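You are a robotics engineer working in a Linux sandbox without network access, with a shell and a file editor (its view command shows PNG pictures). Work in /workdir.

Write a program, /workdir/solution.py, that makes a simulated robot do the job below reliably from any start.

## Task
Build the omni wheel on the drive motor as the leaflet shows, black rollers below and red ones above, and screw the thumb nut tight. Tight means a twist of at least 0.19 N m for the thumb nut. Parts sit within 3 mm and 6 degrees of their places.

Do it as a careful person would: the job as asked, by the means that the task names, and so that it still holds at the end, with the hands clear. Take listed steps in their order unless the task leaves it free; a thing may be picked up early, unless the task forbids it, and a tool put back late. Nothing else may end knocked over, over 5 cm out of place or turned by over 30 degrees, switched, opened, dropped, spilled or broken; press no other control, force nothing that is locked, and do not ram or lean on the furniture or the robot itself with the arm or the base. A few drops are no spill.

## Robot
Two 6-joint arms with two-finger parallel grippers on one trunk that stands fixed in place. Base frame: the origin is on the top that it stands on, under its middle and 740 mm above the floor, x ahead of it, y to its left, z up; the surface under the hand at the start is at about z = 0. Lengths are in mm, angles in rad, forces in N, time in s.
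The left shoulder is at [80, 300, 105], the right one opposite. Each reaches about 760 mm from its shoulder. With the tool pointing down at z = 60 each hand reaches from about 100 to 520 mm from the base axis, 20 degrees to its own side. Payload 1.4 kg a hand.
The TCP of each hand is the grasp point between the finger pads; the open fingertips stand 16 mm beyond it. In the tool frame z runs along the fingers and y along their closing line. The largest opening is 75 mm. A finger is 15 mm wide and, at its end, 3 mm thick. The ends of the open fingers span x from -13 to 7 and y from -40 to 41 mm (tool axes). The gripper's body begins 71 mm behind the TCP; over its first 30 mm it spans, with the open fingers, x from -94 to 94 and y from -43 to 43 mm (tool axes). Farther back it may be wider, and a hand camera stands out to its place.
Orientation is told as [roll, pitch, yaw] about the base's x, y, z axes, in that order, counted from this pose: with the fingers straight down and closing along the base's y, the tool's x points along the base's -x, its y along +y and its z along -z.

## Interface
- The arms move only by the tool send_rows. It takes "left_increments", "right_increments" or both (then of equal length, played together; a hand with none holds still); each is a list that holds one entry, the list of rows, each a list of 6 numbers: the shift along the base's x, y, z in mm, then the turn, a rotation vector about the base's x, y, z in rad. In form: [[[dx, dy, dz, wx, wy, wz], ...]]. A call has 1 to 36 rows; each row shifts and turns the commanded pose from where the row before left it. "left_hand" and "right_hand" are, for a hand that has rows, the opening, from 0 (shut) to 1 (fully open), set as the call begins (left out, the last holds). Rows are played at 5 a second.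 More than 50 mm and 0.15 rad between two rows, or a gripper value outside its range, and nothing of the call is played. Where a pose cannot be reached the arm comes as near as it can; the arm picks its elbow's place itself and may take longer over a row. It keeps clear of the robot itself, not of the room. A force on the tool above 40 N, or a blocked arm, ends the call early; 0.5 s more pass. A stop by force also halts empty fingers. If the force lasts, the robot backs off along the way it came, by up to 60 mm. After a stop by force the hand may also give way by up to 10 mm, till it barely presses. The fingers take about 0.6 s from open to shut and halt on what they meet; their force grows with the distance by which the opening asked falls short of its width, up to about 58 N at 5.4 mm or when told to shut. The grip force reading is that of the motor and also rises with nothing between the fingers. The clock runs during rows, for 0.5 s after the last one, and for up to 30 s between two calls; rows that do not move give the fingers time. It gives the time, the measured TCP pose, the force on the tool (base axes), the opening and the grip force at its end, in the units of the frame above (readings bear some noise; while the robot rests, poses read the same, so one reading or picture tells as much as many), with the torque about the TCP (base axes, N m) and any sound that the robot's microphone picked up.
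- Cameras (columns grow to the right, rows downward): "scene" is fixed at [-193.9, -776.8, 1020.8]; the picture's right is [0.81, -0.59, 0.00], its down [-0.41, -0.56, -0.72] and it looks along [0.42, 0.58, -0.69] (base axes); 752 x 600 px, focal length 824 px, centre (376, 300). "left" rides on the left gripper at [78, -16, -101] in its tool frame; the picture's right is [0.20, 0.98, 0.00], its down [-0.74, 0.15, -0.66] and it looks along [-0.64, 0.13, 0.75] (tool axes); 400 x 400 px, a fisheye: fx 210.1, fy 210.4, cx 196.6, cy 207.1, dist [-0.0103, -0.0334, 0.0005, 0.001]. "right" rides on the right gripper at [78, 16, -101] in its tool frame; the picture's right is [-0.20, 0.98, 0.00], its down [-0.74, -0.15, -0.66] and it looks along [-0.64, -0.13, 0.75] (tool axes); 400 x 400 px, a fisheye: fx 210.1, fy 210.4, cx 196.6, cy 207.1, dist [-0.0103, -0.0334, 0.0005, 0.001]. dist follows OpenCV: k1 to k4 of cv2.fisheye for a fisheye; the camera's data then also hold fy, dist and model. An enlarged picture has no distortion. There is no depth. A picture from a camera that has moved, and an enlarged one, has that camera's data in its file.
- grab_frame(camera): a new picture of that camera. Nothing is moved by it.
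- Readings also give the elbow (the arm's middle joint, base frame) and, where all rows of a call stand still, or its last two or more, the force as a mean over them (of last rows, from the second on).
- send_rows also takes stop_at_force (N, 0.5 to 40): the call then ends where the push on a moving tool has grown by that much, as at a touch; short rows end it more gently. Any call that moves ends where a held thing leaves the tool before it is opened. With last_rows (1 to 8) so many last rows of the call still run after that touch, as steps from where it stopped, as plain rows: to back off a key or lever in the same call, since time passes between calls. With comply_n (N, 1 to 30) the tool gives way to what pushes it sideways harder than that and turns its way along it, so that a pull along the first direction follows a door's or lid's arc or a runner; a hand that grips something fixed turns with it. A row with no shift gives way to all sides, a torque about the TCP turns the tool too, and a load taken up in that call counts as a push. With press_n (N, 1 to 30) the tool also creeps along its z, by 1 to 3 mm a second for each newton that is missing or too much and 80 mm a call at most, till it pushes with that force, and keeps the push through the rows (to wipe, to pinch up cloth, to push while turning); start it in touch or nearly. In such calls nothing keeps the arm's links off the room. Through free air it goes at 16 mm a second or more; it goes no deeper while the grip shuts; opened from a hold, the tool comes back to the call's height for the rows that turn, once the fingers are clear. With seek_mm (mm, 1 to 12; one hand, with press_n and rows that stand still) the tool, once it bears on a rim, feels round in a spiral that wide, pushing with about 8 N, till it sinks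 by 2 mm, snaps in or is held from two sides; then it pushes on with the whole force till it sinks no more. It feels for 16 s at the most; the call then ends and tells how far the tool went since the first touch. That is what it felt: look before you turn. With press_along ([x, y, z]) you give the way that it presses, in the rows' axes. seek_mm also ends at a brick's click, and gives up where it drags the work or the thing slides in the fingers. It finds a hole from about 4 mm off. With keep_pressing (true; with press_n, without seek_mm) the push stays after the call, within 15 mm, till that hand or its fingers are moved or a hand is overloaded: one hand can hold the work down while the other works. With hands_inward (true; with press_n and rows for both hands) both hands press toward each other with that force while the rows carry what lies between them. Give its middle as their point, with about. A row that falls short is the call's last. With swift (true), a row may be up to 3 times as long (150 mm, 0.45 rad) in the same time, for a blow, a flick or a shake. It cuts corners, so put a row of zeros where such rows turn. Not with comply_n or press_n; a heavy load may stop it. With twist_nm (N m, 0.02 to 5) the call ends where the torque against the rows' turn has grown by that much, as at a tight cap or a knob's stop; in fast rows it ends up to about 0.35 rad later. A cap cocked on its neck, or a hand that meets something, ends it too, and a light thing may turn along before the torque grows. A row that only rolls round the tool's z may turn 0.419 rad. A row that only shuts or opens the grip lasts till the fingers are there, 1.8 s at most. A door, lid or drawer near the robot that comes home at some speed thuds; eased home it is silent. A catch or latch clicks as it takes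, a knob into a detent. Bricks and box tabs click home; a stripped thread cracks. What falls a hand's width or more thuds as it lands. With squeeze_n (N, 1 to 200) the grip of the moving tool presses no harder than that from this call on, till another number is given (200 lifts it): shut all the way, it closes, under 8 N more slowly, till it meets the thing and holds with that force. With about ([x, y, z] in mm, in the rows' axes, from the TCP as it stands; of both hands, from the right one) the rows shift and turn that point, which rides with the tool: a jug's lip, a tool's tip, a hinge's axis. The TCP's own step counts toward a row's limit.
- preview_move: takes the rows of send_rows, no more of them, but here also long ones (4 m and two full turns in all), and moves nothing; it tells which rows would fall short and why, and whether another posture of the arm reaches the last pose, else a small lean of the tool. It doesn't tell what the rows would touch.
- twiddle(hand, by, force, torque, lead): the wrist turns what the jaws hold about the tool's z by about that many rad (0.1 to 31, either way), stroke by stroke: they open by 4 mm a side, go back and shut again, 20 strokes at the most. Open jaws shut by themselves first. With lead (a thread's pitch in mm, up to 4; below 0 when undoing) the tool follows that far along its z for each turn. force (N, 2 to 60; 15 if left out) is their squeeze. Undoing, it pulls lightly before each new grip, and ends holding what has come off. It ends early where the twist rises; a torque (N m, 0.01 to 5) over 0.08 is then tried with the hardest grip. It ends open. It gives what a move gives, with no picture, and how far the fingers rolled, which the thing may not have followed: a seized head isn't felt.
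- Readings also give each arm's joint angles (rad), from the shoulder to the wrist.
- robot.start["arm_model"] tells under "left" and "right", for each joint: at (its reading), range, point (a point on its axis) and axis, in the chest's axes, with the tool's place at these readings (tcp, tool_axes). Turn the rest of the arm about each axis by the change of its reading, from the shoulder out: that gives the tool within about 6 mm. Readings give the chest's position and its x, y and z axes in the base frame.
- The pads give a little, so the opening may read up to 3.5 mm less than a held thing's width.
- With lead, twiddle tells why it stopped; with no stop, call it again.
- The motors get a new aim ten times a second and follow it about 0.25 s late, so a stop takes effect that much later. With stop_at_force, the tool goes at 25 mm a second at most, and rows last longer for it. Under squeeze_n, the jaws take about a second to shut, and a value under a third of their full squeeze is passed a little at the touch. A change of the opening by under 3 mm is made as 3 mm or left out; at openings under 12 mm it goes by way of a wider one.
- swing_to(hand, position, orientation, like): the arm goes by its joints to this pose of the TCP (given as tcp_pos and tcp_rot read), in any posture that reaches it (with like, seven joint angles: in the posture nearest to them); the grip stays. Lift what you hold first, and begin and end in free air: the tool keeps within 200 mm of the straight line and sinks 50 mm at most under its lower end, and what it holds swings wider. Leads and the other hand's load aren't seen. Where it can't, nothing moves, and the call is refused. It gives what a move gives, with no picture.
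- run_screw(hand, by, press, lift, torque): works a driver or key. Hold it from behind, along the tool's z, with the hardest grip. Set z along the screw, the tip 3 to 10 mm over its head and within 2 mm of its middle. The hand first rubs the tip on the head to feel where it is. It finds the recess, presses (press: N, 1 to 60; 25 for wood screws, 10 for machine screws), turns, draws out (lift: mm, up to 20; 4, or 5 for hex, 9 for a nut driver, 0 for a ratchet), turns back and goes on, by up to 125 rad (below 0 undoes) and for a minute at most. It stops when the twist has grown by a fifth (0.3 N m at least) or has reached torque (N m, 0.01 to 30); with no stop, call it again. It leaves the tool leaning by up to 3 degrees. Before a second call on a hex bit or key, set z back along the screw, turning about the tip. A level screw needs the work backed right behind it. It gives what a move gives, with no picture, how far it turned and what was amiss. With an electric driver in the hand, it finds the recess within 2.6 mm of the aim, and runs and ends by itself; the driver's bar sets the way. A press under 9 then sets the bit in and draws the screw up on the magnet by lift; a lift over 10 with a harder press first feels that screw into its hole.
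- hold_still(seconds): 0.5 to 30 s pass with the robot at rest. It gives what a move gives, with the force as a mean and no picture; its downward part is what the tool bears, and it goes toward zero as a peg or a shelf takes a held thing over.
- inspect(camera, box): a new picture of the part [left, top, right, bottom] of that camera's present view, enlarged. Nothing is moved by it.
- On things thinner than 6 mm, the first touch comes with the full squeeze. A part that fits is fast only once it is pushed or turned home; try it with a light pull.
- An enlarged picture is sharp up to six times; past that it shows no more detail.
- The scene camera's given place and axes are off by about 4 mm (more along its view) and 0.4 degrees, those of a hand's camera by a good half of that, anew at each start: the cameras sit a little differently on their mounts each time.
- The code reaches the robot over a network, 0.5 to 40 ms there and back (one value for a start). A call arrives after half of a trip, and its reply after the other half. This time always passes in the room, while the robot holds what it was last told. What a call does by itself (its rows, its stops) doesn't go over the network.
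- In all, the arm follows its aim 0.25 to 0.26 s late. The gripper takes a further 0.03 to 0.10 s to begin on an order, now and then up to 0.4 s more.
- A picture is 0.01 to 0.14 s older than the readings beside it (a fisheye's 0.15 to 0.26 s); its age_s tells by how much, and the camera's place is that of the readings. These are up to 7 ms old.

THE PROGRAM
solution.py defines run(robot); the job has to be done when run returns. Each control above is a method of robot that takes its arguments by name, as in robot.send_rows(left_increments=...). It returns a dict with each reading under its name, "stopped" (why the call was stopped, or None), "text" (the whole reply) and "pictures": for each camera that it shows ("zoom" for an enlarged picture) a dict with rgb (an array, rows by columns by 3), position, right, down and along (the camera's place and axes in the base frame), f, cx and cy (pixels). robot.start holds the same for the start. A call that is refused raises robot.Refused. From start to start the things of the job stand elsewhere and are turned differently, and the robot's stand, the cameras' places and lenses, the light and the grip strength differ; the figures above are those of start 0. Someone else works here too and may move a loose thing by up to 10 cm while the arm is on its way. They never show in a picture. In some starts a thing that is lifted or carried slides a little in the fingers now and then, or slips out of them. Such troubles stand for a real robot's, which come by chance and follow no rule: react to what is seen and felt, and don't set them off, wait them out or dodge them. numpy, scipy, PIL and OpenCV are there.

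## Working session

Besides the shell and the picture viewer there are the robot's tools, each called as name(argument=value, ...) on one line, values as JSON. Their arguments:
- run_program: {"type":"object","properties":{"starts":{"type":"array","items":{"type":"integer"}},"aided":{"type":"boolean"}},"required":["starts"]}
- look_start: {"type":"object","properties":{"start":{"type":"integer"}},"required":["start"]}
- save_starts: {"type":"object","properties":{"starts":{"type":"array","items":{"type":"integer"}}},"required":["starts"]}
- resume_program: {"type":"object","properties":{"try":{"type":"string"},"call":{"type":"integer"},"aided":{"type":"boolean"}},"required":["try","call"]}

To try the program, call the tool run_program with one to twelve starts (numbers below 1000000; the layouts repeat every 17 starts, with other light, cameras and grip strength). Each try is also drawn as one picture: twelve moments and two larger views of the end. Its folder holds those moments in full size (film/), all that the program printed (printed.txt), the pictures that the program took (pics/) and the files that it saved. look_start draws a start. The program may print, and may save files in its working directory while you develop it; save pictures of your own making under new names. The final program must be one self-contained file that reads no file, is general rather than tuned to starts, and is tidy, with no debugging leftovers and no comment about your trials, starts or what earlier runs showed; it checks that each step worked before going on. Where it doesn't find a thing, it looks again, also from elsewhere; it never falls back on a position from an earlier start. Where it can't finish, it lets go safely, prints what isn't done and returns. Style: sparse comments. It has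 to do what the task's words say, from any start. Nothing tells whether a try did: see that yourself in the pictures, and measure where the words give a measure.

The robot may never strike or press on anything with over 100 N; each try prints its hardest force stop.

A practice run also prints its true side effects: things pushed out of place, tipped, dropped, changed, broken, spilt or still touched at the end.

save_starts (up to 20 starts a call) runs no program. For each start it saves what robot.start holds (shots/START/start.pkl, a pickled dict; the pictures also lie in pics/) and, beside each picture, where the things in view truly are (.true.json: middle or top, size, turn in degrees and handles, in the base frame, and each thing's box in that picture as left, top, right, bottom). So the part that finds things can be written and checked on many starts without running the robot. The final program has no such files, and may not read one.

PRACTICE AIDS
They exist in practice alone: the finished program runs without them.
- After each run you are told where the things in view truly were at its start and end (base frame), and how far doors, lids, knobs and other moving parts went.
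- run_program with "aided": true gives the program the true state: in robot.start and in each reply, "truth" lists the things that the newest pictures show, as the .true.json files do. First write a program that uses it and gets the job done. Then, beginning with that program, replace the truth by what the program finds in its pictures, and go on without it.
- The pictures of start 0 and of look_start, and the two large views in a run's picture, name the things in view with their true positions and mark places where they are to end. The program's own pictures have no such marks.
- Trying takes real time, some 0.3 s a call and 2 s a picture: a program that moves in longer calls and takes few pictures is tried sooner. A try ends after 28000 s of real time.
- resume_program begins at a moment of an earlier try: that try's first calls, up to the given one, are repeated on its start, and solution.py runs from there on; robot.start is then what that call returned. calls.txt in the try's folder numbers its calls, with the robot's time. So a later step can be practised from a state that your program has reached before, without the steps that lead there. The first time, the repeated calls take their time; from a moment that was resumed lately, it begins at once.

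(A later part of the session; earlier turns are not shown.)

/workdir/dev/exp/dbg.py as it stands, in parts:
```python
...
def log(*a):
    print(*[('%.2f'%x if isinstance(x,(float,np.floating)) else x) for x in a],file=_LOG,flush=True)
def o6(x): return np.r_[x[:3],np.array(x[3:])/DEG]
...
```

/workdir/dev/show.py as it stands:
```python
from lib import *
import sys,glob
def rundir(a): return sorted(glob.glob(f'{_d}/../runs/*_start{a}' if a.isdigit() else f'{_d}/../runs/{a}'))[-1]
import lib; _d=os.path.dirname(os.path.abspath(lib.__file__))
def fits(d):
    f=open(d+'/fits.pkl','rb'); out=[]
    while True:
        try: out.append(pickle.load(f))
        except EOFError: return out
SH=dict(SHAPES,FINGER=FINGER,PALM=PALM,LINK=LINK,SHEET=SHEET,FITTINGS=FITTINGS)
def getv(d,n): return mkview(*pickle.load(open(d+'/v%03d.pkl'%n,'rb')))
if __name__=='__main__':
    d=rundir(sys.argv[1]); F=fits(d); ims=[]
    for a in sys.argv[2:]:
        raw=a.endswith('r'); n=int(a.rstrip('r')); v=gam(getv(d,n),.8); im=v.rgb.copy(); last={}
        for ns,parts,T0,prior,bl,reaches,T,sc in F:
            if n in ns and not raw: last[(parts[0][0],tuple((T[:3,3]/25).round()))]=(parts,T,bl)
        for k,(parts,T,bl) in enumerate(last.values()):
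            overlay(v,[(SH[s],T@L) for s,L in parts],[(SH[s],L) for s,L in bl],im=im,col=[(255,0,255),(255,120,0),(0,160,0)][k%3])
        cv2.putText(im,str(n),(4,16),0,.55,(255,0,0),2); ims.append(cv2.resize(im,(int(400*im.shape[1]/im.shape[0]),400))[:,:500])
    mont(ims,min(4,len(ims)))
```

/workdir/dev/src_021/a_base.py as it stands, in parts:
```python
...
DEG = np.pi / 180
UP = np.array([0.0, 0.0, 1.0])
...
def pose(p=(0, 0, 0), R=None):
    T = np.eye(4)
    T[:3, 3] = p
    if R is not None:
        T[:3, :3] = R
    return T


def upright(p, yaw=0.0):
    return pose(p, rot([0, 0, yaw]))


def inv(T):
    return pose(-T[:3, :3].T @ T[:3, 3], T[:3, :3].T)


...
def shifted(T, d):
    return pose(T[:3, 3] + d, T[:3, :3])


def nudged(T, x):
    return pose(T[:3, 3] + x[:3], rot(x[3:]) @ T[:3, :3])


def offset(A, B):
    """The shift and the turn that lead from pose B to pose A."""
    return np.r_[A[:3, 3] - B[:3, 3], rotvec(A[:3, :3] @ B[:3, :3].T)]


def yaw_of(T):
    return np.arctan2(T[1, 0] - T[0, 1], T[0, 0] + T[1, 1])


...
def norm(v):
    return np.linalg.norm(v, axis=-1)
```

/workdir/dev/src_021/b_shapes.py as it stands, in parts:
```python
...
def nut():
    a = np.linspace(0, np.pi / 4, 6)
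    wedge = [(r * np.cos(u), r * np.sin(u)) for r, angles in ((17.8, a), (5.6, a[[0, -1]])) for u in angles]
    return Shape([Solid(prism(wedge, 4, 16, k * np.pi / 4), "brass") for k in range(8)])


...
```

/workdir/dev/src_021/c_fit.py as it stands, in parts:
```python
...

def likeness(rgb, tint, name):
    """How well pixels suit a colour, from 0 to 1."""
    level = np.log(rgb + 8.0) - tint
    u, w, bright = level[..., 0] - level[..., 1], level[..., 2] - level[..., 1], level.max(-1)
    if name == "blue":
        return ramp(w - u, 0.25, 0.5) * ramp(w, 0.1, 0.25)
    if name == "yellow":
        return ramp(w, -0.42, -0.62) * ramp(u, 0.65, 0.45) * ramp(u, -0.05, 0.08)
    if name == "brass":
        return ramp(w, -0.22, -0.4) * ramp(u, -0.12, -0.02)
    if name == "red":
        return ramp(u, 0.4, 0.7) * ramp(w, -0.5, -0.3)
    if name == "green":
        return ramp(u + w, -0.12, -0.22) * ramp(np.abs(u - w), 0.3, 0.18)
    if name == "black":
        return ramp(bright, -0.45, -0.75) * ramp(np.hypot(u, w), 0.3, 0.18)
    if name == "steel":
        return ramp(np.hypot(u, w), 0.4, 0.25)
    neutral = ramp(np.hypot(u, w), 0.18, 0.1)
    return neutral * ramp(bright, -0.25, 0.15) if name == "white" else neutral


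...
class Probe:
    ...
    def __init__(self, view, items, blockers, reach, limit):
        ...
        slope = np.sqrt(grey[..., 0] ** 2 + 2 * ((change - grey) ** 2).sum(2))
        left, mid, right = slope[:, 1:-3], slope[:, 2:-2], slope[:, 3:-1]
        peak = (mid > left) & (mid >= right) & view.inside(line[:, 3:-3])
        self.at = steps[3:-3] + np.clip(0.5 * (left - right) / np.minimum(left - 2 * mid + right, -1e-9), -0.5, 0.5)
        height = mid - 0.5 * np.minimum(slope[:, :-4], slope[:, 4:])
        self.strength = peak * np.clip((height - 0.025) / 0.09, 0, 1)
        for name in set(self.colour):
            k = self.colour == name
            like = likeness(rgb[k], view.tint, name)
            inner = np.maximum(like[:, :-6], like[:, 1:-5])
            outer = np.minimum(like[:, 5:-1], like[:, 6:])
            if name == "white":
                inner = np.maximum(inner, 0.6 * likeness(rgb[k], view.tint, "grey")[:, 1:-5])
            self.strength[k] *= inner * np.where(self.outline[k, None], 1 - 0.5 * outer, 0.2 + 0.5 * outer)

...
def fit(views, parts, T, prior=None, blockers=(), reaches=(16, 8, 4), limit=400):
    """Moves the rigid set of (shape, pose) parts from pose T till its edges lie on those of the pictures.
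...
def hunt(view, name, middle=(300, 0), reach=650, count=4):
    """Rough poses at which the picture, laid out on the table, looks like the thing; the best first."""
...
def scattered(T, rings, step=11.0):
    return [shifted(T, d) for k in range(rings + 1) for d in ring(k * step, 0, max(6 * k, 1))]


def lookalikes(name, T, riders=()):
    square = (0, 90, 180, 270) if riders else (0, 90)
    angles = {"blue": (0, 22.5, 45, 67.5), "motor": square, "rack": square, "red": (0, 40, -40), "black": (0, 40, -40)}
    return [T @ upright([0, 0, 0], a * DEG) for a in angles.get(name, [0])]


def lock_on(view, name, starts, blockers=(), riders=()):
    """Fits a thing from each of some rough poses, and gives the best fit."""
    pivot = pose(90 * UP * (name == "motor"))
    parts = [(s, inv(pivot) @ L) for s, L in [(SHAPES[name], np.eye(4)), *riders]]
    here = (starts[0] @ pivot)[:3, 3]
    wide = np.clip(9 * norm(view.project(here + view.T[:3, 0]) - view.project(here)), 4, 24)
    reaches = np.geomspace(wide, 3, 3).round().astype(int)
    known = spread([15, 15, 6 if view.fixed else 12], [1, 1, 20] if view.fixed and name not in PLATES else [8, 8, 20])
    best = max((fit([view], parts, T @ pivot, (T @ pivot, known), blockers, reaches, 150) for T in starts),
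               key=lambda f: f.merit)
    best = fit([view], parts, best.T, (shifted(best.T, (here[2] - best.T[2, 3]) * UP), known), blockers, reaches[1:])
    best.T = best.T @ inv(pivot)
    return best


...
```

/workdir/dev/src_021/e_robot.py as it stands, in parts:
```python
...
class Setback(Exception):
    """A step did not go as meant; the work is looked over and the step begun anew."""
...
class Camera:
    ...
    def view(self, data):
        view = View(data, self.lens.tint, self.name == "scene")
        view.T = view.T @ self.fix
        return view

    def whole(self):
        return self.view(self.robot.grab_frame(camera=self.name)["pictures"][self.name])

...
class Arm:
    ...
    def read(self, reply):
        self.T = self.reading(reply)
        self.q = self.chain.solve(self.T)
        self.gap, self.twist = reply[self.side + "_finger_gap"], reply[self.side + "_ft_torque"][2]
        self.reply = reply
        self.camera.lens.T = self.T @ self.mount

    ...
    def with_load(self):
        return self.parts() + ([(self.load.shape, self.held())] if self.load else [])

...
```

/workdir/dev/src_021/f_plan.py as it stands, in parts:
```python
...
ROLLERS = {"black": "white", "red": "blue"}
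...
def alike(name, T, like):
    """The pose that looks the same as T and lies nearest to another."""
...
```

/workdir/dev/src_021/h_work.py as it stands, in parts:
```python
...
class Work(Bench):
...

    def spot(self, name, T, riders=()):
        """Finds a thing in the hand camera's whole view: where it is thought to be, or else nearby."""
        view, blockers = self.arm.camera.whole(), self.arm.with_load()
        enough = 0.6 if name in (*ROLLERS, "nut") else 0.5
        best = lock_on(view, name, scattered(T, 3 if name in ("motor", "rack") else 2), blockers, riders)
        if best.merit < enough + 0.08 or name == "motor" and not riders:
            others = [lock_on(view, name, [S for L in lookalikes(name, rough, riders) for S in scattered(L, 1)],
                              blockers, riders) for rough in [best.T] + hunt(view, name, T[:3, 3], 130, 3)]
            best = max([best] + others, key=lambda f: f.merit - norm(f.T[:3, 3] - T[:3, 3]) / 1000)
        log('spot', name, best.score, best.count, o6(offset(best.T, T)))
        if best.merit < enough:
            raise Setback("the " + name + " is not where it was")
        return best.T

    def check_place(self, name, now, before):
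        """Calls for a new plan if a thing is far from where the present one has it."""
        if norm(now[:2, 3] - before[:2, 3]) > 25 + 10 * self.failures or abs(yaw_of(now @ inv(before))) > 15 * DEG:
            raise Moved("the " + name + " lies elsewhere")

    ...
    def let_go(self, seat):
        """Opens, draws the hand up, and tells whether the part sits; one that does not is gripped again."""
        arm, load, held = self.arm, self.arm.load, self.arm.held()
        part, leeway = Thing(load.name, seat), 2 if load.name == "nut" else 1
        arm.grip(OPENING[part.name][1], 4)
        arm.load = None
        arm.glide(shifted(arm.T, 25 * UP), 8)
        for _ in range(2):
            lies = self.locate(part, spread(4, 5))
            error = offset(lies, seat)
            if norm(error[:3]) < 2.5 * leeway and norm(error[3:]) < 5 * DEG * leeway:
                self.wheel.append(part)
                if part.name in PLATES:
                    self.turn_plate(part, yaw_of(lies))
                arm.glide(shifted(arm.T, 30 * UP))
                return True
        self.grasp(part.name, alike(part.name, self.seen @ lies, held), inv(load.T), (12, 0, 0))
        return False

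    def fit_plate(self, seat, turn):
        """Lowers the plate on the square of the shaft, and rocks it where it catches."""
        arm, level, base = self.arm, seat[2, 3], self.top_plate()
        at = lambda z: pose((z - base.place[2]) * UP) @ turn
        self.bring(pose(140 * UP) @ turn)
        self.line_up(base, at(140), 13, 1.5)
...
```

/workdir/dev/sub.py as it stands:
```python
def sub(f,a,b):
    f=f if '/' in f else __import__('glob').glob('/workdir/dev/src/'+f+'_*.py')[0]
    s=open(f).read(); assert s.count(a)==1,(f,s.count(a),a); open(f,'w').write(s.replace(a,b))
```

```bash
cd /workdir/dev; python3 - <<'EOF'
from show import *
import subprocess
ims=[]
for run,ns in (('021_start66',['37r','38','204r','209']),('021_start62',['267','269','277','277r']),('021_start59',['36','37']),('021_start60',['270','271r'])):
    subprocess.run(['python3','show.py',run]+ns); im=cv2.imread('/tmp/m.png'); ims.append(im)
W=1600
row=np.hstack(ims[2:]); 
out=np.vstack([cv2.resize(i,(W,400)) for i in (ims[0],ims[1],row)]); cv2.imwrite('/tmp/m2.png',out)
EOF
L=../runs/021_start62/log.txt; n=$(grep -n "ADD nut" $L | head -1 | cut -d: -f1); sed -n "$n,\$p" $L | grep -v "^  fit\|^twist" | cut -c1-130 | head -50
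```

```text
ADD nut call 430 t 511.70 cpu 64.77
PLAN nut 0.70 left pitch 25.00 [-5.   0.  23.5] [  0.   0. 127.]
spot nut 0.93 118 [-9.6  1.3 -1.9  0.7  2.2  3.2]
pick 20 [-10.5   2.3 -26.5  -2.7   0.4  -0.8]
pick 0 [  1.9   3.1 -15.2  -0.5  -0.4   0.3]
pick 0 [-1.2  1.4 -3.8  0.1  0.8  0.4]
pick 0 [ 0.7  0.5 -3.2 -0.2  0.2  0.7]
pick 0 [ 0.2 -0.2 -3.1 -0.4  0.5  0.6]
gap 35.00 20.40
held [-0.8 -0.4  2.8  0.6  0.6 -0.7] 35.00
spot motor 0.61 280 [ 6.9 -5.8  2.  -2.7 -0.5 -1. ]
line 8 above 24.39 miss [7.4 2.6] turn [-2.5 -0.3  0. ]
line 8 above 7.56 miss [2.  0.4] turn [ 0.2 -0.1  0. ]
line 8 above 7.42 miss [ 1.4 -0.1] turn [ 0.1  0.1 -0. ]
line 8 above 7.78 miss [ 1.2 -0.5] turn [-0.3  0.2 -0. ]
line 8 above 8.69 miss [-0.2  2.1] turn [ 0.   0.3 -0. ]
nut left 6.33
nut left 6.19
nut left 6.14
nut left 6.21
nut left 6.19
SETBACK the nut does not go on the shaft
doubts {'white': 0.0, 'black': 0.0, 'blue': 0.0, 'red': 0.0, 'yellow': 0.0, 'nut': 0.0, 'motor': 0.0, 'rack': 9.0}
SURVEY 0s motor [334.9  -8.7] 72.41 ('leaflet', array([625., -72.,   0.]), -91)
ADD nut call 483 t 468.30 cpu 69.79
spot motor 0.66 260 [ 1.5 -4.9  1.7 -2.8 -0.4  0.3]
line 8 above 27.02 miss [1.6 4.2] turn [-2.6  0.  -0. ]
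line 8 above 1.64 miss [1.7 0.2] turn [ 0.5 -0.3  0. ]
line 8 above 1.97 miss [0.8 1. ] turn [ 0.4 -0.2  0. ]
line 8 above 2.11 miss [0.4 0.4] turn [ 0.3  0.  -0. ]
nut left 6.41
nut left -0.55
LIES nut [ 0.2  1.2  1.1  0.5 -0.1  0. ] 0.72 z 137.06 yaw 72.64
SWEEP left 110.00 20.00
spot motor 0.63 256 [-10.7  -1.2   0.7  -1.8   1.6  -0.2]
LIES nut [ 0.   0.   0.2 -0.1  0.4  0. ] 0.74 z 136.21 yaw 72.66
spot motor 0.66 257 [-1.  -7.1  2.2 -2.   1.7 -0.3]
LIES nut [-0.1  0.2 -0.1 -0.1  0.1 -0. ] 0.72 z 136.13 yaw 72.33
spot motor 0.65 262 [ 4.1 -4.7  1.4 -2.6 -0.   0.2]
LIES nut [ 0.1  0.2  0.3 -0.6 -0.2 -0. ] 0.73 z 136.46 yaw 72.66
bend [-4.6  3.8 -0.2  1.1  1.6 -0. ] [-3.1  0.1  0.9  0.   1.6 -0.4]
LIES nut [ 0.   0.1 -0.3 -0.3 -0.2 -0. ] 0.72 z 136.18 yaw 72.62
stroke 136.18 0.33 [-1.4  0.4 -3.5  0.4  0.3 -0.4]
LIES nut [ 0.1  0.1 -0.5 -0.3 -0.1  0. ] 0.74 z 135.73 yaw 72.73
stroke 135.73 0.67 [ 0.2 -1.6 -5.6  0.8  0.4  0.1]
LIES nut [ 0.1  0.1 -0.7 -0.3 -0.2 -0. ] 0.72 z 135.28 yaw 72.67
stroke 135.28 1.00 [-0.2 -1.7 -6.1  0.5  0.4  0. ]
LIES nut [ 0.   0.1 -0.8 -0.3 -0.3 -0. ] 0.73 z 134.91 yaw 72.70
stroke 134.91 1.00 [ 0.1 -0.4 -5.6  0.4  0.2  0.1]
LIES nut [ 0.1  0.1 -0.7 -0.4 -0.4  0. ] 0.73 z 134.54 yaw 72.66
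```

View /tmp/m2.png

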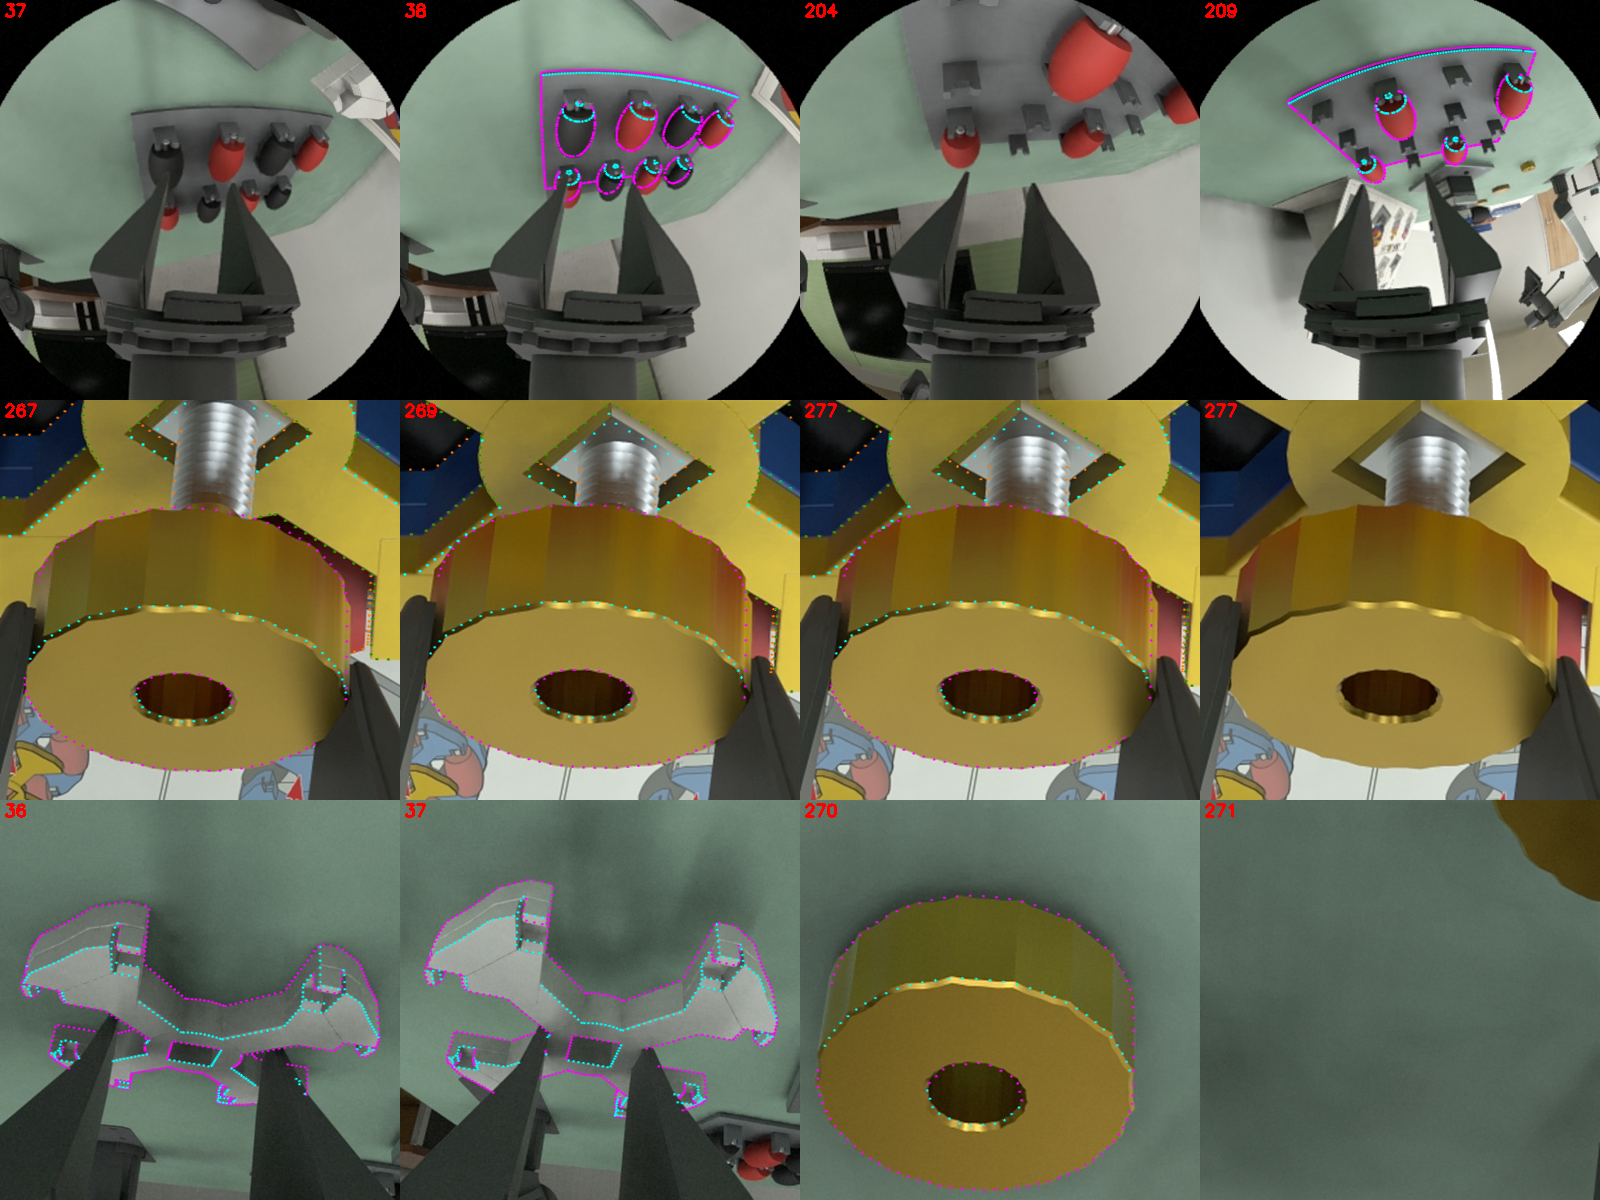

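```bash
cd /workdir/dev; cat > st.py <<'EOF'
import sys,glob,re,numpy as np
np.set_printoptions(precision=1,suppress=True,linewidth=200)
def nums(s): return np.array([float(x) for x in re.findall(r'-?\d+\.?\d*',s)])
H={}; 
for d in sorted(glob.glob('/workdir/runs/%s_start*'%sys.argv[1])):
    pk=None; tw=[]; lines=0; pecks=0; pl=0; st=0; lies=[]; nut=[]
    for l in open(d+'/log.txt'):
        if l.startswith('PLAN'): p=l.split(); name,pitch=p[1],float(p[5])
        if l.startswith('pick 0'): pk=nums(l[6:])
        if l.startswith('held'): H.setdefault(name,[]).append((pitch,pk[2],*nums(l)[[0,1,2,3,4,5,6]]))
        if l.startswith('twist'): tw.append(nums(l)[:2])
        lines+=l.startswith('line'); pecks+=l.startswith('roller left'); pl+=l.startswith('plate left'); st+=l.startswith('stroke')
        if l.startswith('stroke'): nut.append(nums(l)[0])
        if l.startswith('SWEEP'): sw=l.split()[1:]
    if tw: print(d[-3:],'lines',lines,'pecks',pecks,'plate',pl,'strokes',st,sw,'z',nut[0],nut[-1],'steps',len(tw),' '.join('%.2f'%t[1] for t in tw[-14:]),'free',np.percentile([t[1] for t in tw[:-12]] or [0],[0,50,100]).round(2).tolist())
if len(sys.argv)>2:
  for n in ('white','blue','yellow','nut'):
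    print(n); print(np.array(sorted(H[n])))
  for n in ('black','red'): print(n,np.abs(np.array(H[n])).max(0),np.array(H[n]).std(0))
EOF
python3 st.py 021 1
```

```text
t54 lines 69 pecks 8 plate 7 strokes 17 ['right', '130.00', '10.00'] z 136.81 128.02 steps 59 0.11 0.10 0.12 0.12 0.12 0.14 0.17 0.24 0.34 0.38 0.44 0.27 0.39 0.44 free [0.09, 0.11, 0.15]
t55 lines 88 pecks 12 plate 7 strokes 19 ['right', '115.00', '20.00'] z 136.22 128.0 steps 55 0.15 0.09 0.14 0.10 0.13 0.16 0.22 0.32 0.36 0.39 0.39 0.46 0.26 0.44 free [0.09, 0.13, 0.18]
t56 lines 72 pecks 8 plate 7 strokes 17 ['right', '130.00', '20.00'] z 136.67 128.01 steps 57 0.13 0.11 0.14 0.10 0.09 0.11 0.11 0.18 0.29 0.35 0.38 0.43 0.42 0.44 free [0.09, 0.12, 0.16]
t57 lines 66 pecks 8 plate 6 strokes 18 ['left', '125.00', '20.00'] z 136.33 128.0 steps 60 0.12 0.15 0.13 0.22 0.22 0.28 0.36 0.37 0.41 0.44 0.27 0.12 0.26 0.43 free [0.07, 0.12, 0.15]
t59 lines 75 pecks 8 plate 7 strokes 17 ['right', '130.00', '15.00'] z 136.86 128.1 steps 56 0.15 0.12 0.13 0.10 0.09 0.11 0.08 0.18 0.26 0.31 0.36 0.39 0.44 0.43 free [0.07, 0.12, 0.18]
t60 lines 73 pecks 8 plate 5 strokes 18 ['left', '120.00', '25.00'] z 136.25 127.8 steps 63 0.13 0.13 0.13 0.17 0.15 0.21 0.29 0.40 0.38 0.46 0.27 0.24 0.42 0.46 free [0.07, 0.12, 0.15]
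t62 lines 73 pecks 9 plate 6 strokes 20 ['left', '110.00', '20.00'] z 136.18 127.7 steps 67 0.14 0.13 0.12 0.12 0.10 0.13 0.10 0.24 0.28 0.36 0.39 0.47 0.41 0.43 free [0.08, 0.12, 0.16]
t63 lines 68 pecks 8 plate 6 strokes 19 ['left', '115.00', '25.00'] z 136.44 128.08 steps 59 0.15 0.14 0.14 0.16 0.10 0.14 0.23 0.32 0.33 0.39 0.46 0.12 0.31 0.44 free [0.09, 0.13, 0.19]
t64 lines 83 pecks 9 plate 5 strokes 17 ['right', '130.00', '15.00'] z 136.17 127.47 steps 82 0.10 0.15 0.21 0.32 0.34 0.37 0.38 0.45 0.41 0.41 0.36 0.12 0.33 0.44 free [0.07, 0.11, 0.17]
t65 lines 69 pecks 8 plate 5 strokes 17 ['right', '130.00', '10.00'] z 136.35 127.72 steps 60 0.12 0.12 0.10 0.13 0.15 0.11 0.16 0.13 0.10 0.34 0.45 0.17 0.40 0.44 free [0.07, 0.11, 0.16]
t66 lines 98 pecks 11 plate 6 strokes 24 ['right', '90.00', '35.00'] z 136.12 127.36 steps 93 0.12 0.14 0.10 0.14 0.13 0.23 0.28 0.33 0.39 0.45 0.39 0.40 0.39 0.44 free [0.08, 0.13, 0.19]
white
[[15.   0.6 -0.4  0.  -0.4 -0.1  0.5 -0.2 31.8]
 [15.   0.8  0.7 -0.6 -0.3 -0.2  1.5  0.2 31.9]
 [15.   1.8 -0.  -0.4 -1.5  0.3  0.3  0.2 32.6]
 [20.  -0.8 -0.9 -1.4  0.6  0.3 -0.9  0.1 32. ]
 [20.   0.2 -1.   0.4  0.1  0.4 -0.1 -0.1 32. ]
 [20.   0.8 -0.5  0.1 -0.7 -0.   0.5 -0.1 32.2]
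 [20.   1.1 -1.9  0.7  1.3 -1.   0.2 -0.  31.8]
 [20.   1.5 -1.8  0.9 -1.8  0.   0.4  0.  32.6]
 [20.   1.7 -0.7 -0.2 -1.4  0.4  0.5 -0.1 32.3]
 [25.   1.6 -0.4 -0.1 -1.   0.3  0.2  0.1 32.8]
 [30.   1.5  1.5 -0.5  0.5 -0.2  8.5  0.2 32.4]
 [30.   1.8  0.8  0.2 -2.   1.3  0.5  0.2 33.2]
 [35.   2.3  0.2 -0.4  0.4 -1.1  4.9 -0.3 32.6]]
blue
[[15.  -1.2  0.2  0.4  1.5  0.1 -0.4  0.3 33. ]
 [20.  -0.6 -2.  -0.6  0.7  0.8 -1.   0.5 33. ]
 [20.   0.1 -1.  -0.7 -0.4  0.1  0.4 -0.2 33.2]
 [20.   0.2 -1.  -1.6 -0.1  1.   0.1  0.2 33.1]
 [20.   0.4 -1.  -1.  -0.6 -0.3  0.6 -0.2 33.1]
 [20.   1.2  0.4 -1.1 -1.1  0.6  0.5  0.3 33.2]
 [25.  -1.2 -0.8 -1.3  0.5  0.1 -0.7  0.3 33.1]
 [30.  -1.6 -0.6 -0.4  2.4  0.3 -0.6  0.3 33. ]
 [30.  -0.5 -0.  -1.1  0.8  0.   0.   0.8 33.1]
 [30.   1.8  0.6 -0.1 -1.8 -1.4  2.7  0.3 33.7]
 [40.  -0.6 -0.5 -0.8  0.7 -0.5  0.6  0.2 32.9]
 [50.   4.2 -0.4 -0.6 -1.9 -2.1  2.6  0.4 37. ]]
yellow
[[15.  -1.7 -1.  -0.9  1.7 -0.1  0.6  0.2 32.9]
 [15.  -1.3  0.3 -0.7  1.4 -1.   0.5 -0.3 32.6]
 [15.  -0.6 -2.2 -1.1  1.4 -1.1 -1.6 -0.6 32.8]
 [15.  -0.6 -0.6 -0.6  1.2  0.3  0.3  0.1 32.8]
 [15.  -0.6 -0.5 -0.8  0.5  0.4  0.4  0.3 32.8]
 [15.  -0.2 -0.7 -0.9  0.6  0.1 -0.1  0.8 32.9]
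 [20.  -1.1 -0.7 -0.5  0.7 -1.8 -0.9 -0.3 32.8]
 [25.  -1.  -0.4 -2.   1.   0.3  0.1  0.2 32.8]
 [30.  -1.4 -1.1 -0.9  1.7 -0.3 -0.1 -0.  32.8]
 [30.  -1.1 -1.5 -1.4  1.4 -1.  -0.4  0.3 32.8]
 [35.  -0.4  0.3  0.3  0.5 -0.3  0.2 -1.5 32.7]
 [50.  -4.  -0.3  0.4  4.   1.2  1.6 -0.5 32.8]]
nut
[[15.  -3.3 -1.1  0.9  3.1 -0.7 -0.2  0.3 35.3]
 [15.   4.2 -0.9  0.4 -3.9 -0.2  1.1  0.  35.1]
 [20.   1.2 -1.2  0.5 -0.6 -0.5  0.7 -0.  35.2]
 [25.  -3.4 -0.4 -0.1  3.7 -0.4 -0.2  0.3 34.9]
 [25.  -3.1 -0.8 -0.4  2.8  0.6  0.6 -0.7 35. ]
 [25.   0.2 -0.2  1.   0.1 -0.2  0.4  0.7 35.4]
 [25.   4.  -1.2 -0.7 -3.5 -0.1  0.3  0.2 35. ]
 [25.   4.1 -1.   0.7 -3.2  0.2  0.8 -0.2 35.2]
 [30.  -3.  -1.  -0.   3.2 -2.1 -0.1  0.6 35.5]
 [30.   0.6  0.1  0.1 -1.   0.3 -0.4 -0.5 35.1]
 [30.   3.4 -0.3 -0.4 -3.3 -0.9 -1.   0.5 35.4]]
black [40.   3.9  1.6  1.8  4.1  1.   2.1  1.3 26. ] [7.7 1.2 0.8 0.8 1.3 0.4 0.5 0.4 0.1]
red [45.   4.3  2.   1.8  4.9  1.   2.4  1.  26. ] [8.5 1.6 0.8 0.8 1.6 0.4 0.5 0.3 0.1]
```

```bash
cd /workdir/dev; cat > sp.py <<'EOF'
# spot benchmark: perturb the guess of logged good spots
from show import *
import re
def locks(d):
    f=open(d+'/locks.pkl','rb'); out=[]
    while True:
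        try: out.append(pickle.load(f))
        except EOFError: return out
def cases(run='021'):
    C=[]
    for d in sorted(glob.glob('/workdir/runs/%s_start*'%run)):
        best={}
        for n,name,starts,bl,riders,T,sc in locks(d):
            if len(starts) in (19,37) or n in best:
                if n not in best: best[n]=[name,starts[0],bl,riders,T,sc]
                elif sc>best[n][5]: best[n][4:]=T,sc
        for n,(name,T0,bl,riders,T,sc) in best.items():
            v=getv(d,n)
            if v.k is not None: C.append((d[-2:],n,v,name,T0,[(SH[s],L) for s,L in bl],[(SH[s],L) for s,L in riders],T,sc))
    return C
if __name__=='__main__':
    C=cases()
    for name in ('motor','rack','white','blue','yellow','nut'):
        P=pose(90*UP*(name=='motor'))
        E=np.array([o6(offset(c[7]@P,c[4]@P)) for c in C if c[3]==name and c[8]>.55]); S=np.array([c[8] for c in C if c[3]==name])
        print(name,len(S),'score',np.percentile(S,[0,5,50]),'rms',np.sqrt((E**2).mean(0)),'p98',np.percentile(abs(E),98,axis=0))
EOF
python3 sp.py
```

```text
motor 192 score [0.54 0.6  0.69] rms [4.98 8.53 5.2  2.51 2.47 1.34] p98 [13.32 25.5  15.82  5.63  5.87  4.78]
rack 99 score [0.34 0.77 0.85] rms [5.22 6.31 4.63 2.01 1.98 1.41] p98 [12.02 14.71 10.23  4.38  4.09  4.57]
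white 13 score [0.59 0.63 0.69] rms [ 5.41 11.68  5.62  2.06  1.85  2.39] p98 [11.4  20.58  9.57  3.99  4.37  4.86]
blue 14 score [0.76 0.76 0.78] rms [12.8  11.68  6.82  4.64  4.41 23.68] p98 [31.91 27.65 12.25 11.91 10.7  66.48]
yellow 13 score [0.8  0.8  0.83] rms [ 5.79 12.67  4.7   1.82  2.52  2.47] p98 [11.12 26.72  9.27  3.62  5.43  4.28]
nut 14 score [0.83 0.85 0.88] rms [ 7.54 14.43  3.51  2.74  3.76  1.62] p98 [13.63 25.65  6.4   6.13  5.69  3.07]
```

```bash
cd /workdir/dev; cat > sp2.py <<'EOF'
from sp import *
import sys
def v0(view,name,T,blockers,riders):
    enough = 0.6 if name in (*ROLLERS, "nut") else 0.5
    best = lock_on(view, name, scattered(T, 3 if name in ("motor", "rack") else 2), blockers, riders)
    if best.merit < enough + 0.08 or name == "motor" and not riders:
        others = [lock_on(view, name, [S for L in lookalikes(name, rough, riders) for S in scattered(L, 1)],
                          blockers, riders) for rough in [best.T] + hunt(view, name, T[:3, 3], 130, 3)]
        best = max([best] + others, key=lambda f: f.merit - norm(f.T[:3, 3] - T[:3, 3]) / 1000)
    return best
def v1(view,name,T,blockers,riders):
    return find_near(view,name,T,blockers,riders)
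fn=globals()[sys.argv[1]]; names=sys.argv[2].split(','); N=int(sys.argv[3])
C=[c for c in cases() if c[8]>.55]
for name in names:
  D=[c for c in C if c[3]==name]
  for mode in ('err','moved'):
    rng=np.random.default_rng(1); res=collections.Counter(); t0=time.process_time(); bad=[]
    for k in range(N):
        s,n,v,_,_,bl,riders,T,sc=D[rng.integers(len(D))]
        P=pose(90*UP*(name=='motor'))
        x=np.r_[rng.normal(0,[14,14,10]),rng.normal(0,[3.5,3.5,3])*DEG]
        if mode=='moved': a=rng.uniform(0,7); x[:2]=x[:2]/2+rng.uniform(40,100)*np.array([np.cos(a),np.sin(a)]); x[2]*=.6; x[5]=rng.normal(0,.2)
        G=T@P; G=nudged(upright(G[:3,3],yaw_of(G)) if 0 else G,x)@inv(P)
        f=fn(v,name,G,bl,riders); A=f.T if name=='rack' else alike(name,f.T,T)
        e=o6(offset(A@P,T@P)); ok=norm(e[:3])<(8 if name=='nut' else 4) and norm(e[3:])<(12 if name=='nut' else 3); acc=f.merit>=(.6 if name=='nut' else .5)
        res['ok' if ok and acc else 'FALSE' if acc else 'miss']+=1
        if acc and not ok: bad.append((s,n,round(f.merit,2),e.round().tolist()))
    print(name,mode,dict(res),'%.1fs'%((time.process_time()-t0)/N),bad[:4],flush=True)
EOF
(timeout 570 python3 sp2.py v0 rack,white,nut 20 > /tmp/a.txt 2>&1 & timeout 570 python3 sp2.py v0 motor,blue,yellow 20 > /tmp/b.txt 2>&1; wait); cat /tmp/a.txt /tmp/b.txt
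```

```text
rack err {'ok': 20} 0.8s []
rack moved {'ok': 18, 'FALSE': 2} 2.5s [('61', 84, np.float64(0.78), [0.0, 0.0, -0.0, -3.0, 4.0, 180.0]), ('54', 186, np.float64(0.85), [0.0, 0.0, 0.0, -7.0, 2.0, 180.0])]
white err {'ok': 20} 0.5s []
white moved {'ok': 20} 1.1s []
nut err {'ok': 20} 0.2s []
nut moved {'ok': 19, 'FALSE': 1} 0.4s [('60', 268, np.float64(0.78), [0.0, -1.0, 1.0, 15.0, 9.0, -0.0])]
motor err {'ok': 20} 1.5s []
motor moved {'ok': 20} 4.8s []
blue err {'ok': 20} 0.5s []
blue moved {'ok': 20} 2.2s []
yellow err {'ok': 20} 0.4s []
yellow moved {'ok': 20} 0.9s []
```

```bash
cd /workdir/dev; cat > /tmp/ed.py <<'EOF'
import sys; sys.path.insert(0,'/workdir/dev')
from sub import sub
sub('c','''def likeness(rgb, tint, name):
    """How well pixels suit a colour, from 0 to 1."""
    level = np.log(rgb + 8.0) - tint
    u, w, bright = level[..., 0] - level[..., 1], level[..., 2] - level[..., 1], level.max(-1)
''','''def likeness(rgb, tint, name, faded=1.0):
    """How well pixels suit a colour, or that colour faded by glare, from 0 to 1."""
    level = np.log(rgb + 8.0) - tint
    u, w, bright = faded * (level[..., 0] - level[..., 1]), faded * (level[..., 2] - level[..., 1]), level.max(-1)
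''')
sub('c','''            like = likeness(rgb[k], view.tint, name)
''','''            like = likeness(rgb[k], view.tint, name)
            if name in ("blue", "red", "yellow"):
                like = np.maximum(like, 0.8 * likeness(rgb[k], view.tint, name, 2.2))
''')
sub('c','''    best = fit([view], parts, best.T, (shifted(best.T, (here[2] - best.T[2, 3]) * UP), known), blockers, reaches[1:])
    best.T = best.T @ inv(pivot)
    return best
''','''    for _ in range(2):
        best = fit([view], parts, best.T, (shifted(best.T, (here[2] - best.T[2, 3]) * UP), known), blockers, reaches[1:])
    best.T = best.T @ inv(pivot)
    return best


def find_near(view, name, T, blockers, riders):
    """Finds a thing about where it is thought to be, or else within a hand's breadth of there."""
    best = lock_on(view, name, scattered(T, 3 if name in ("motor", "rack") else 2), blockers, riders)
    if best.merit > 0.65:
        return best
    starts = [[shifted(S, z * UP) for z in (16, -16) for S in scattered(T, 3, 14)]]
    starts += [[S for L in lookalikes(name, rough, riders) for S in scattered(L, 1)]
               for rough in [best.T] + hunt(view, name, T[:3, 3], 130, 3)]
    return max([best] + [lock_on(view, name, some, blockers, riders) for some in starts],
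               key=lambda f: f.merit - norm(f.T[:3, 3] - T[:3, 3]) / 1000 - abs(yaw_of(inv(T) @ f.T)) / 40)
''')
s=open('/workdir/dev/src/h_work.py').read()
def cut(a,b):
    i=s.index(a); j=s.index(b,i) if b else len(s); return s[i:j]
sub('h',cut('    def spot(','    def check_place'),'''    def spot(self, name, T, riders=()):
        found = find_near(self.arm.camera.whole(), name, T, self.arm.with_load(), riders)
        log('spot', name, found.score, found.count, o6(offset(found.T, T)))
        if found.merit < (0.6 if name in (*ROLLERS, "nut") else 0.5):
            raise Setback("the " + name + " is not where it was")
        return found.T

''')
EOF
python3 /tmp/ed.py; cat > sp3.py <<'EOF'
from sp import *
C=cases()
for s,n,v,name,T0,bl,riders,T,sc in C:
    if (s,n) in (('66',37),('66',38),('66',204)) or (sc<.6 and name!='motor') or s=='61' and n in (281,289):
        t=time.process_time(); f=find_near(v,name,T0,bl,riders); print(s,n,name,'%.2f -> %.2f'%(sc,f.merit),o6(offset(f.T,T0)),'%.1fs'%(time.process_time()-t))
# refit logged fits with the new colours
for run,rng in (('021_start61',range(283,309)),('021_start61',range(150,175,3)),('021_start57',range(240,262,3))):
    d='/workdir/runs/'+run
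    for ns,parts,T0,prior,bl,reaches,T,sc in fits(d):
        if ns[0] in rng and ns[0]%2==0:
            f=fit([getv(d,n) for n in ns],[(SH[s],L) for s,L in parts],T0,prior,[(SH[s],L) for s,L in bl],reaches)
            print(run[-2:],ns,parts[0][0],'%.2f -> %.2f'%(sc,f.score),o6(offset(f.T,T)).round(1))
EOF
python3 sp3.py
```

```text
61 281 yellow 0.88 -> 0.87 [ 6.45 -2.84  1.08 -0.7  -1.93  1.29] 0.4s
61 289 motor 0.72 -> 0.72 [ 3.66  5.97  4.02  0.32 -1.58  1.19] 1.5s
64 24 white 0.59 -> 0.60 [-7.24  5.87 -3.06 -2.19  3.26  5.05] 3.0s
66 37 rack 0.58 -> 0.80 [-11.8  -19.8   26.56  -5.56  -1.66   2.93] 6.0s
66 38 rack 0.60 -> 0.80 [-1.66 -2.01 24.31 -5.54 -1.32  0.13] 1.0s
66 204 rack 0.34 -> 0.87 [-15.99 -18.81  24.76  -5.88  -0.46  -0.73] 4.9s
61 [284] yellow 0.57 -> 0.80 [-0.  0. -0. -0. -0.  0.]
61 [286] yellow 0.57 -> 0.79 [-0.   0.  -0.   0.  -0.1  0. ]
61 [288] yellow 0.56 -> 0.79 [-0.   0.1  0.1  0.2 -0.1  0. ]
61 [290, 291] yellow 0.49 -> 0.77 [ 0.   0.1  0.   0.1 -0.1  0. ]
61 [290, 291] motor 0.68 -> 0.73 [ 0.  0.  0.  0. -0. -0.]
61 [290, 291] blue 0.74 -> 0.80 [-0.  0.  0.  0.  0.  0.]
61 [292, 293] yellow 0.48 -> 0.76 [ 0.   0.1  0.1  0.2 -0.1 -0.1]
61 [292, 293] motor 0.67 -> 0.71 [ 0.  0. -0.  0. -0. -0.]
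61 [292, 293] blue 0.69 -> 0.78 [-0.  0.  0.  0.  0.  0.]
61 [294, 295] yellow 0.49 -> 0.77 [ 0.   0.1  0.1  0.1 -0.1 -0. ]
61 [294, 295] motor 0.67 -> 0.72 [ 0.  0.  0.  0. -0. -0.]
61 [294, 295] blue 0.69 -> 0.78 [-0.   0.   0.   0.1  0.   0. ]
61 [296, 297] yellow 0.52 -> 0.79 [-0.2 -0.1  0.1  0.1  0.   0.1]
61 [296, 297] motor 0.53 -> 0.58 [ 0.   0.  -0.1 -0.1 -0.  -0. ]
61 [296, 297] blue 0.56 -> 0.70 [-0.  -0.  -0.1 -0.1  0.1  0. ]
61 [298, 299] yellow 0.51 -> 0.79 [-0.2 -0.1  0.1  0.1  0.   0.1]
61 [298, 299] motor 0.55 -> 0.59 [ 0.1  0.1 -0.2 -0.1  0.  -0. ]
61 [298, 299] blue 0.60 -> 0.74 [-0.  -0.  -0.1 -0.1  0.1 -0. ]
61 [300, 301] yellow 0.51 -> 0.80 [-0.3 -0.2  0.1  0.1  0.   0. ]
61 [300, 301] motor 0.51 -> 0.57 [ 0.   0.  -0.2 -0.2  0.  -0. ]
61 [300, 301] blue 0.55 -> 0.70 [-0.  -0.  -0.1 -0.1  0.  -0. ]
61 [302, 303] yellow 0.53 -> 0.80 [-0.1 -0.1  0.   0.   0.   0. ]
61 [302, 303] motor 0.50 -> 0.57 [ 0.1  0.   0.1  0.1 -0.1 -0. ]
61 [302, 303] blue 0.55 -> 0.71 [-0. -0. -0. -0.  0. -0.]
61 [304, 305] yellow 0.51 -> 0.79 [-0.1  0.   0.1  0.2 -0.   0.1]
61 [304, 305] motor 0.53 -> 0.59 [ 0.1  0.  -0.1 -0.  -0.  -0. ]
61 [304, 305] blue 0.64 -> 0.76 [ 0.  -0.  -0.2 -0.2  0.1 -0. ]
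61 [306, 307] yellow 0.34 -> 0.73 [-0.9  0.   1.7  1.8 -0.7  1. ]
61 [308] yellow 0.30 -> 0.58 [-0.8 -0.1  1.6  1.6 -0.7  0.8]
61 [308] yellow 0.29 -> 0.58 [-0.8 -0.2  1.6  1.6 -0.8  0.7]
61 [162] red 0.67 -> 0.71 [ 0. -0.  0.  0. -0. -0.]
57 [240] yellow 0.79 -> 0.79 [ 0.  0.  0.  0.  0. -0.]
57 [246, 247] yellow 0.85 -> 0.86 [ 0.  0.  0.  0. -0.  0.]
57 [246, 247] motor 0.61 -> 0.63 [-0.   0.   0.1  0.1  0.1  0.1]
57 [246, 247] blue 0.67 -> 0.69 [ 0.   0.1  0.1  0.1 -0.   0.1]
57 [252, 253] motor 0.55 -> 0.56 [-0.  0.  0. -0.  0. -0.]
57 [252, 253] yellow 0.81 -> 0.82 [ 0. -0. -0. -0. -0.  0.]
57 [258] nut 0.73 -> 0.73 [0. 0. 0. 0. 0. 0.]
```

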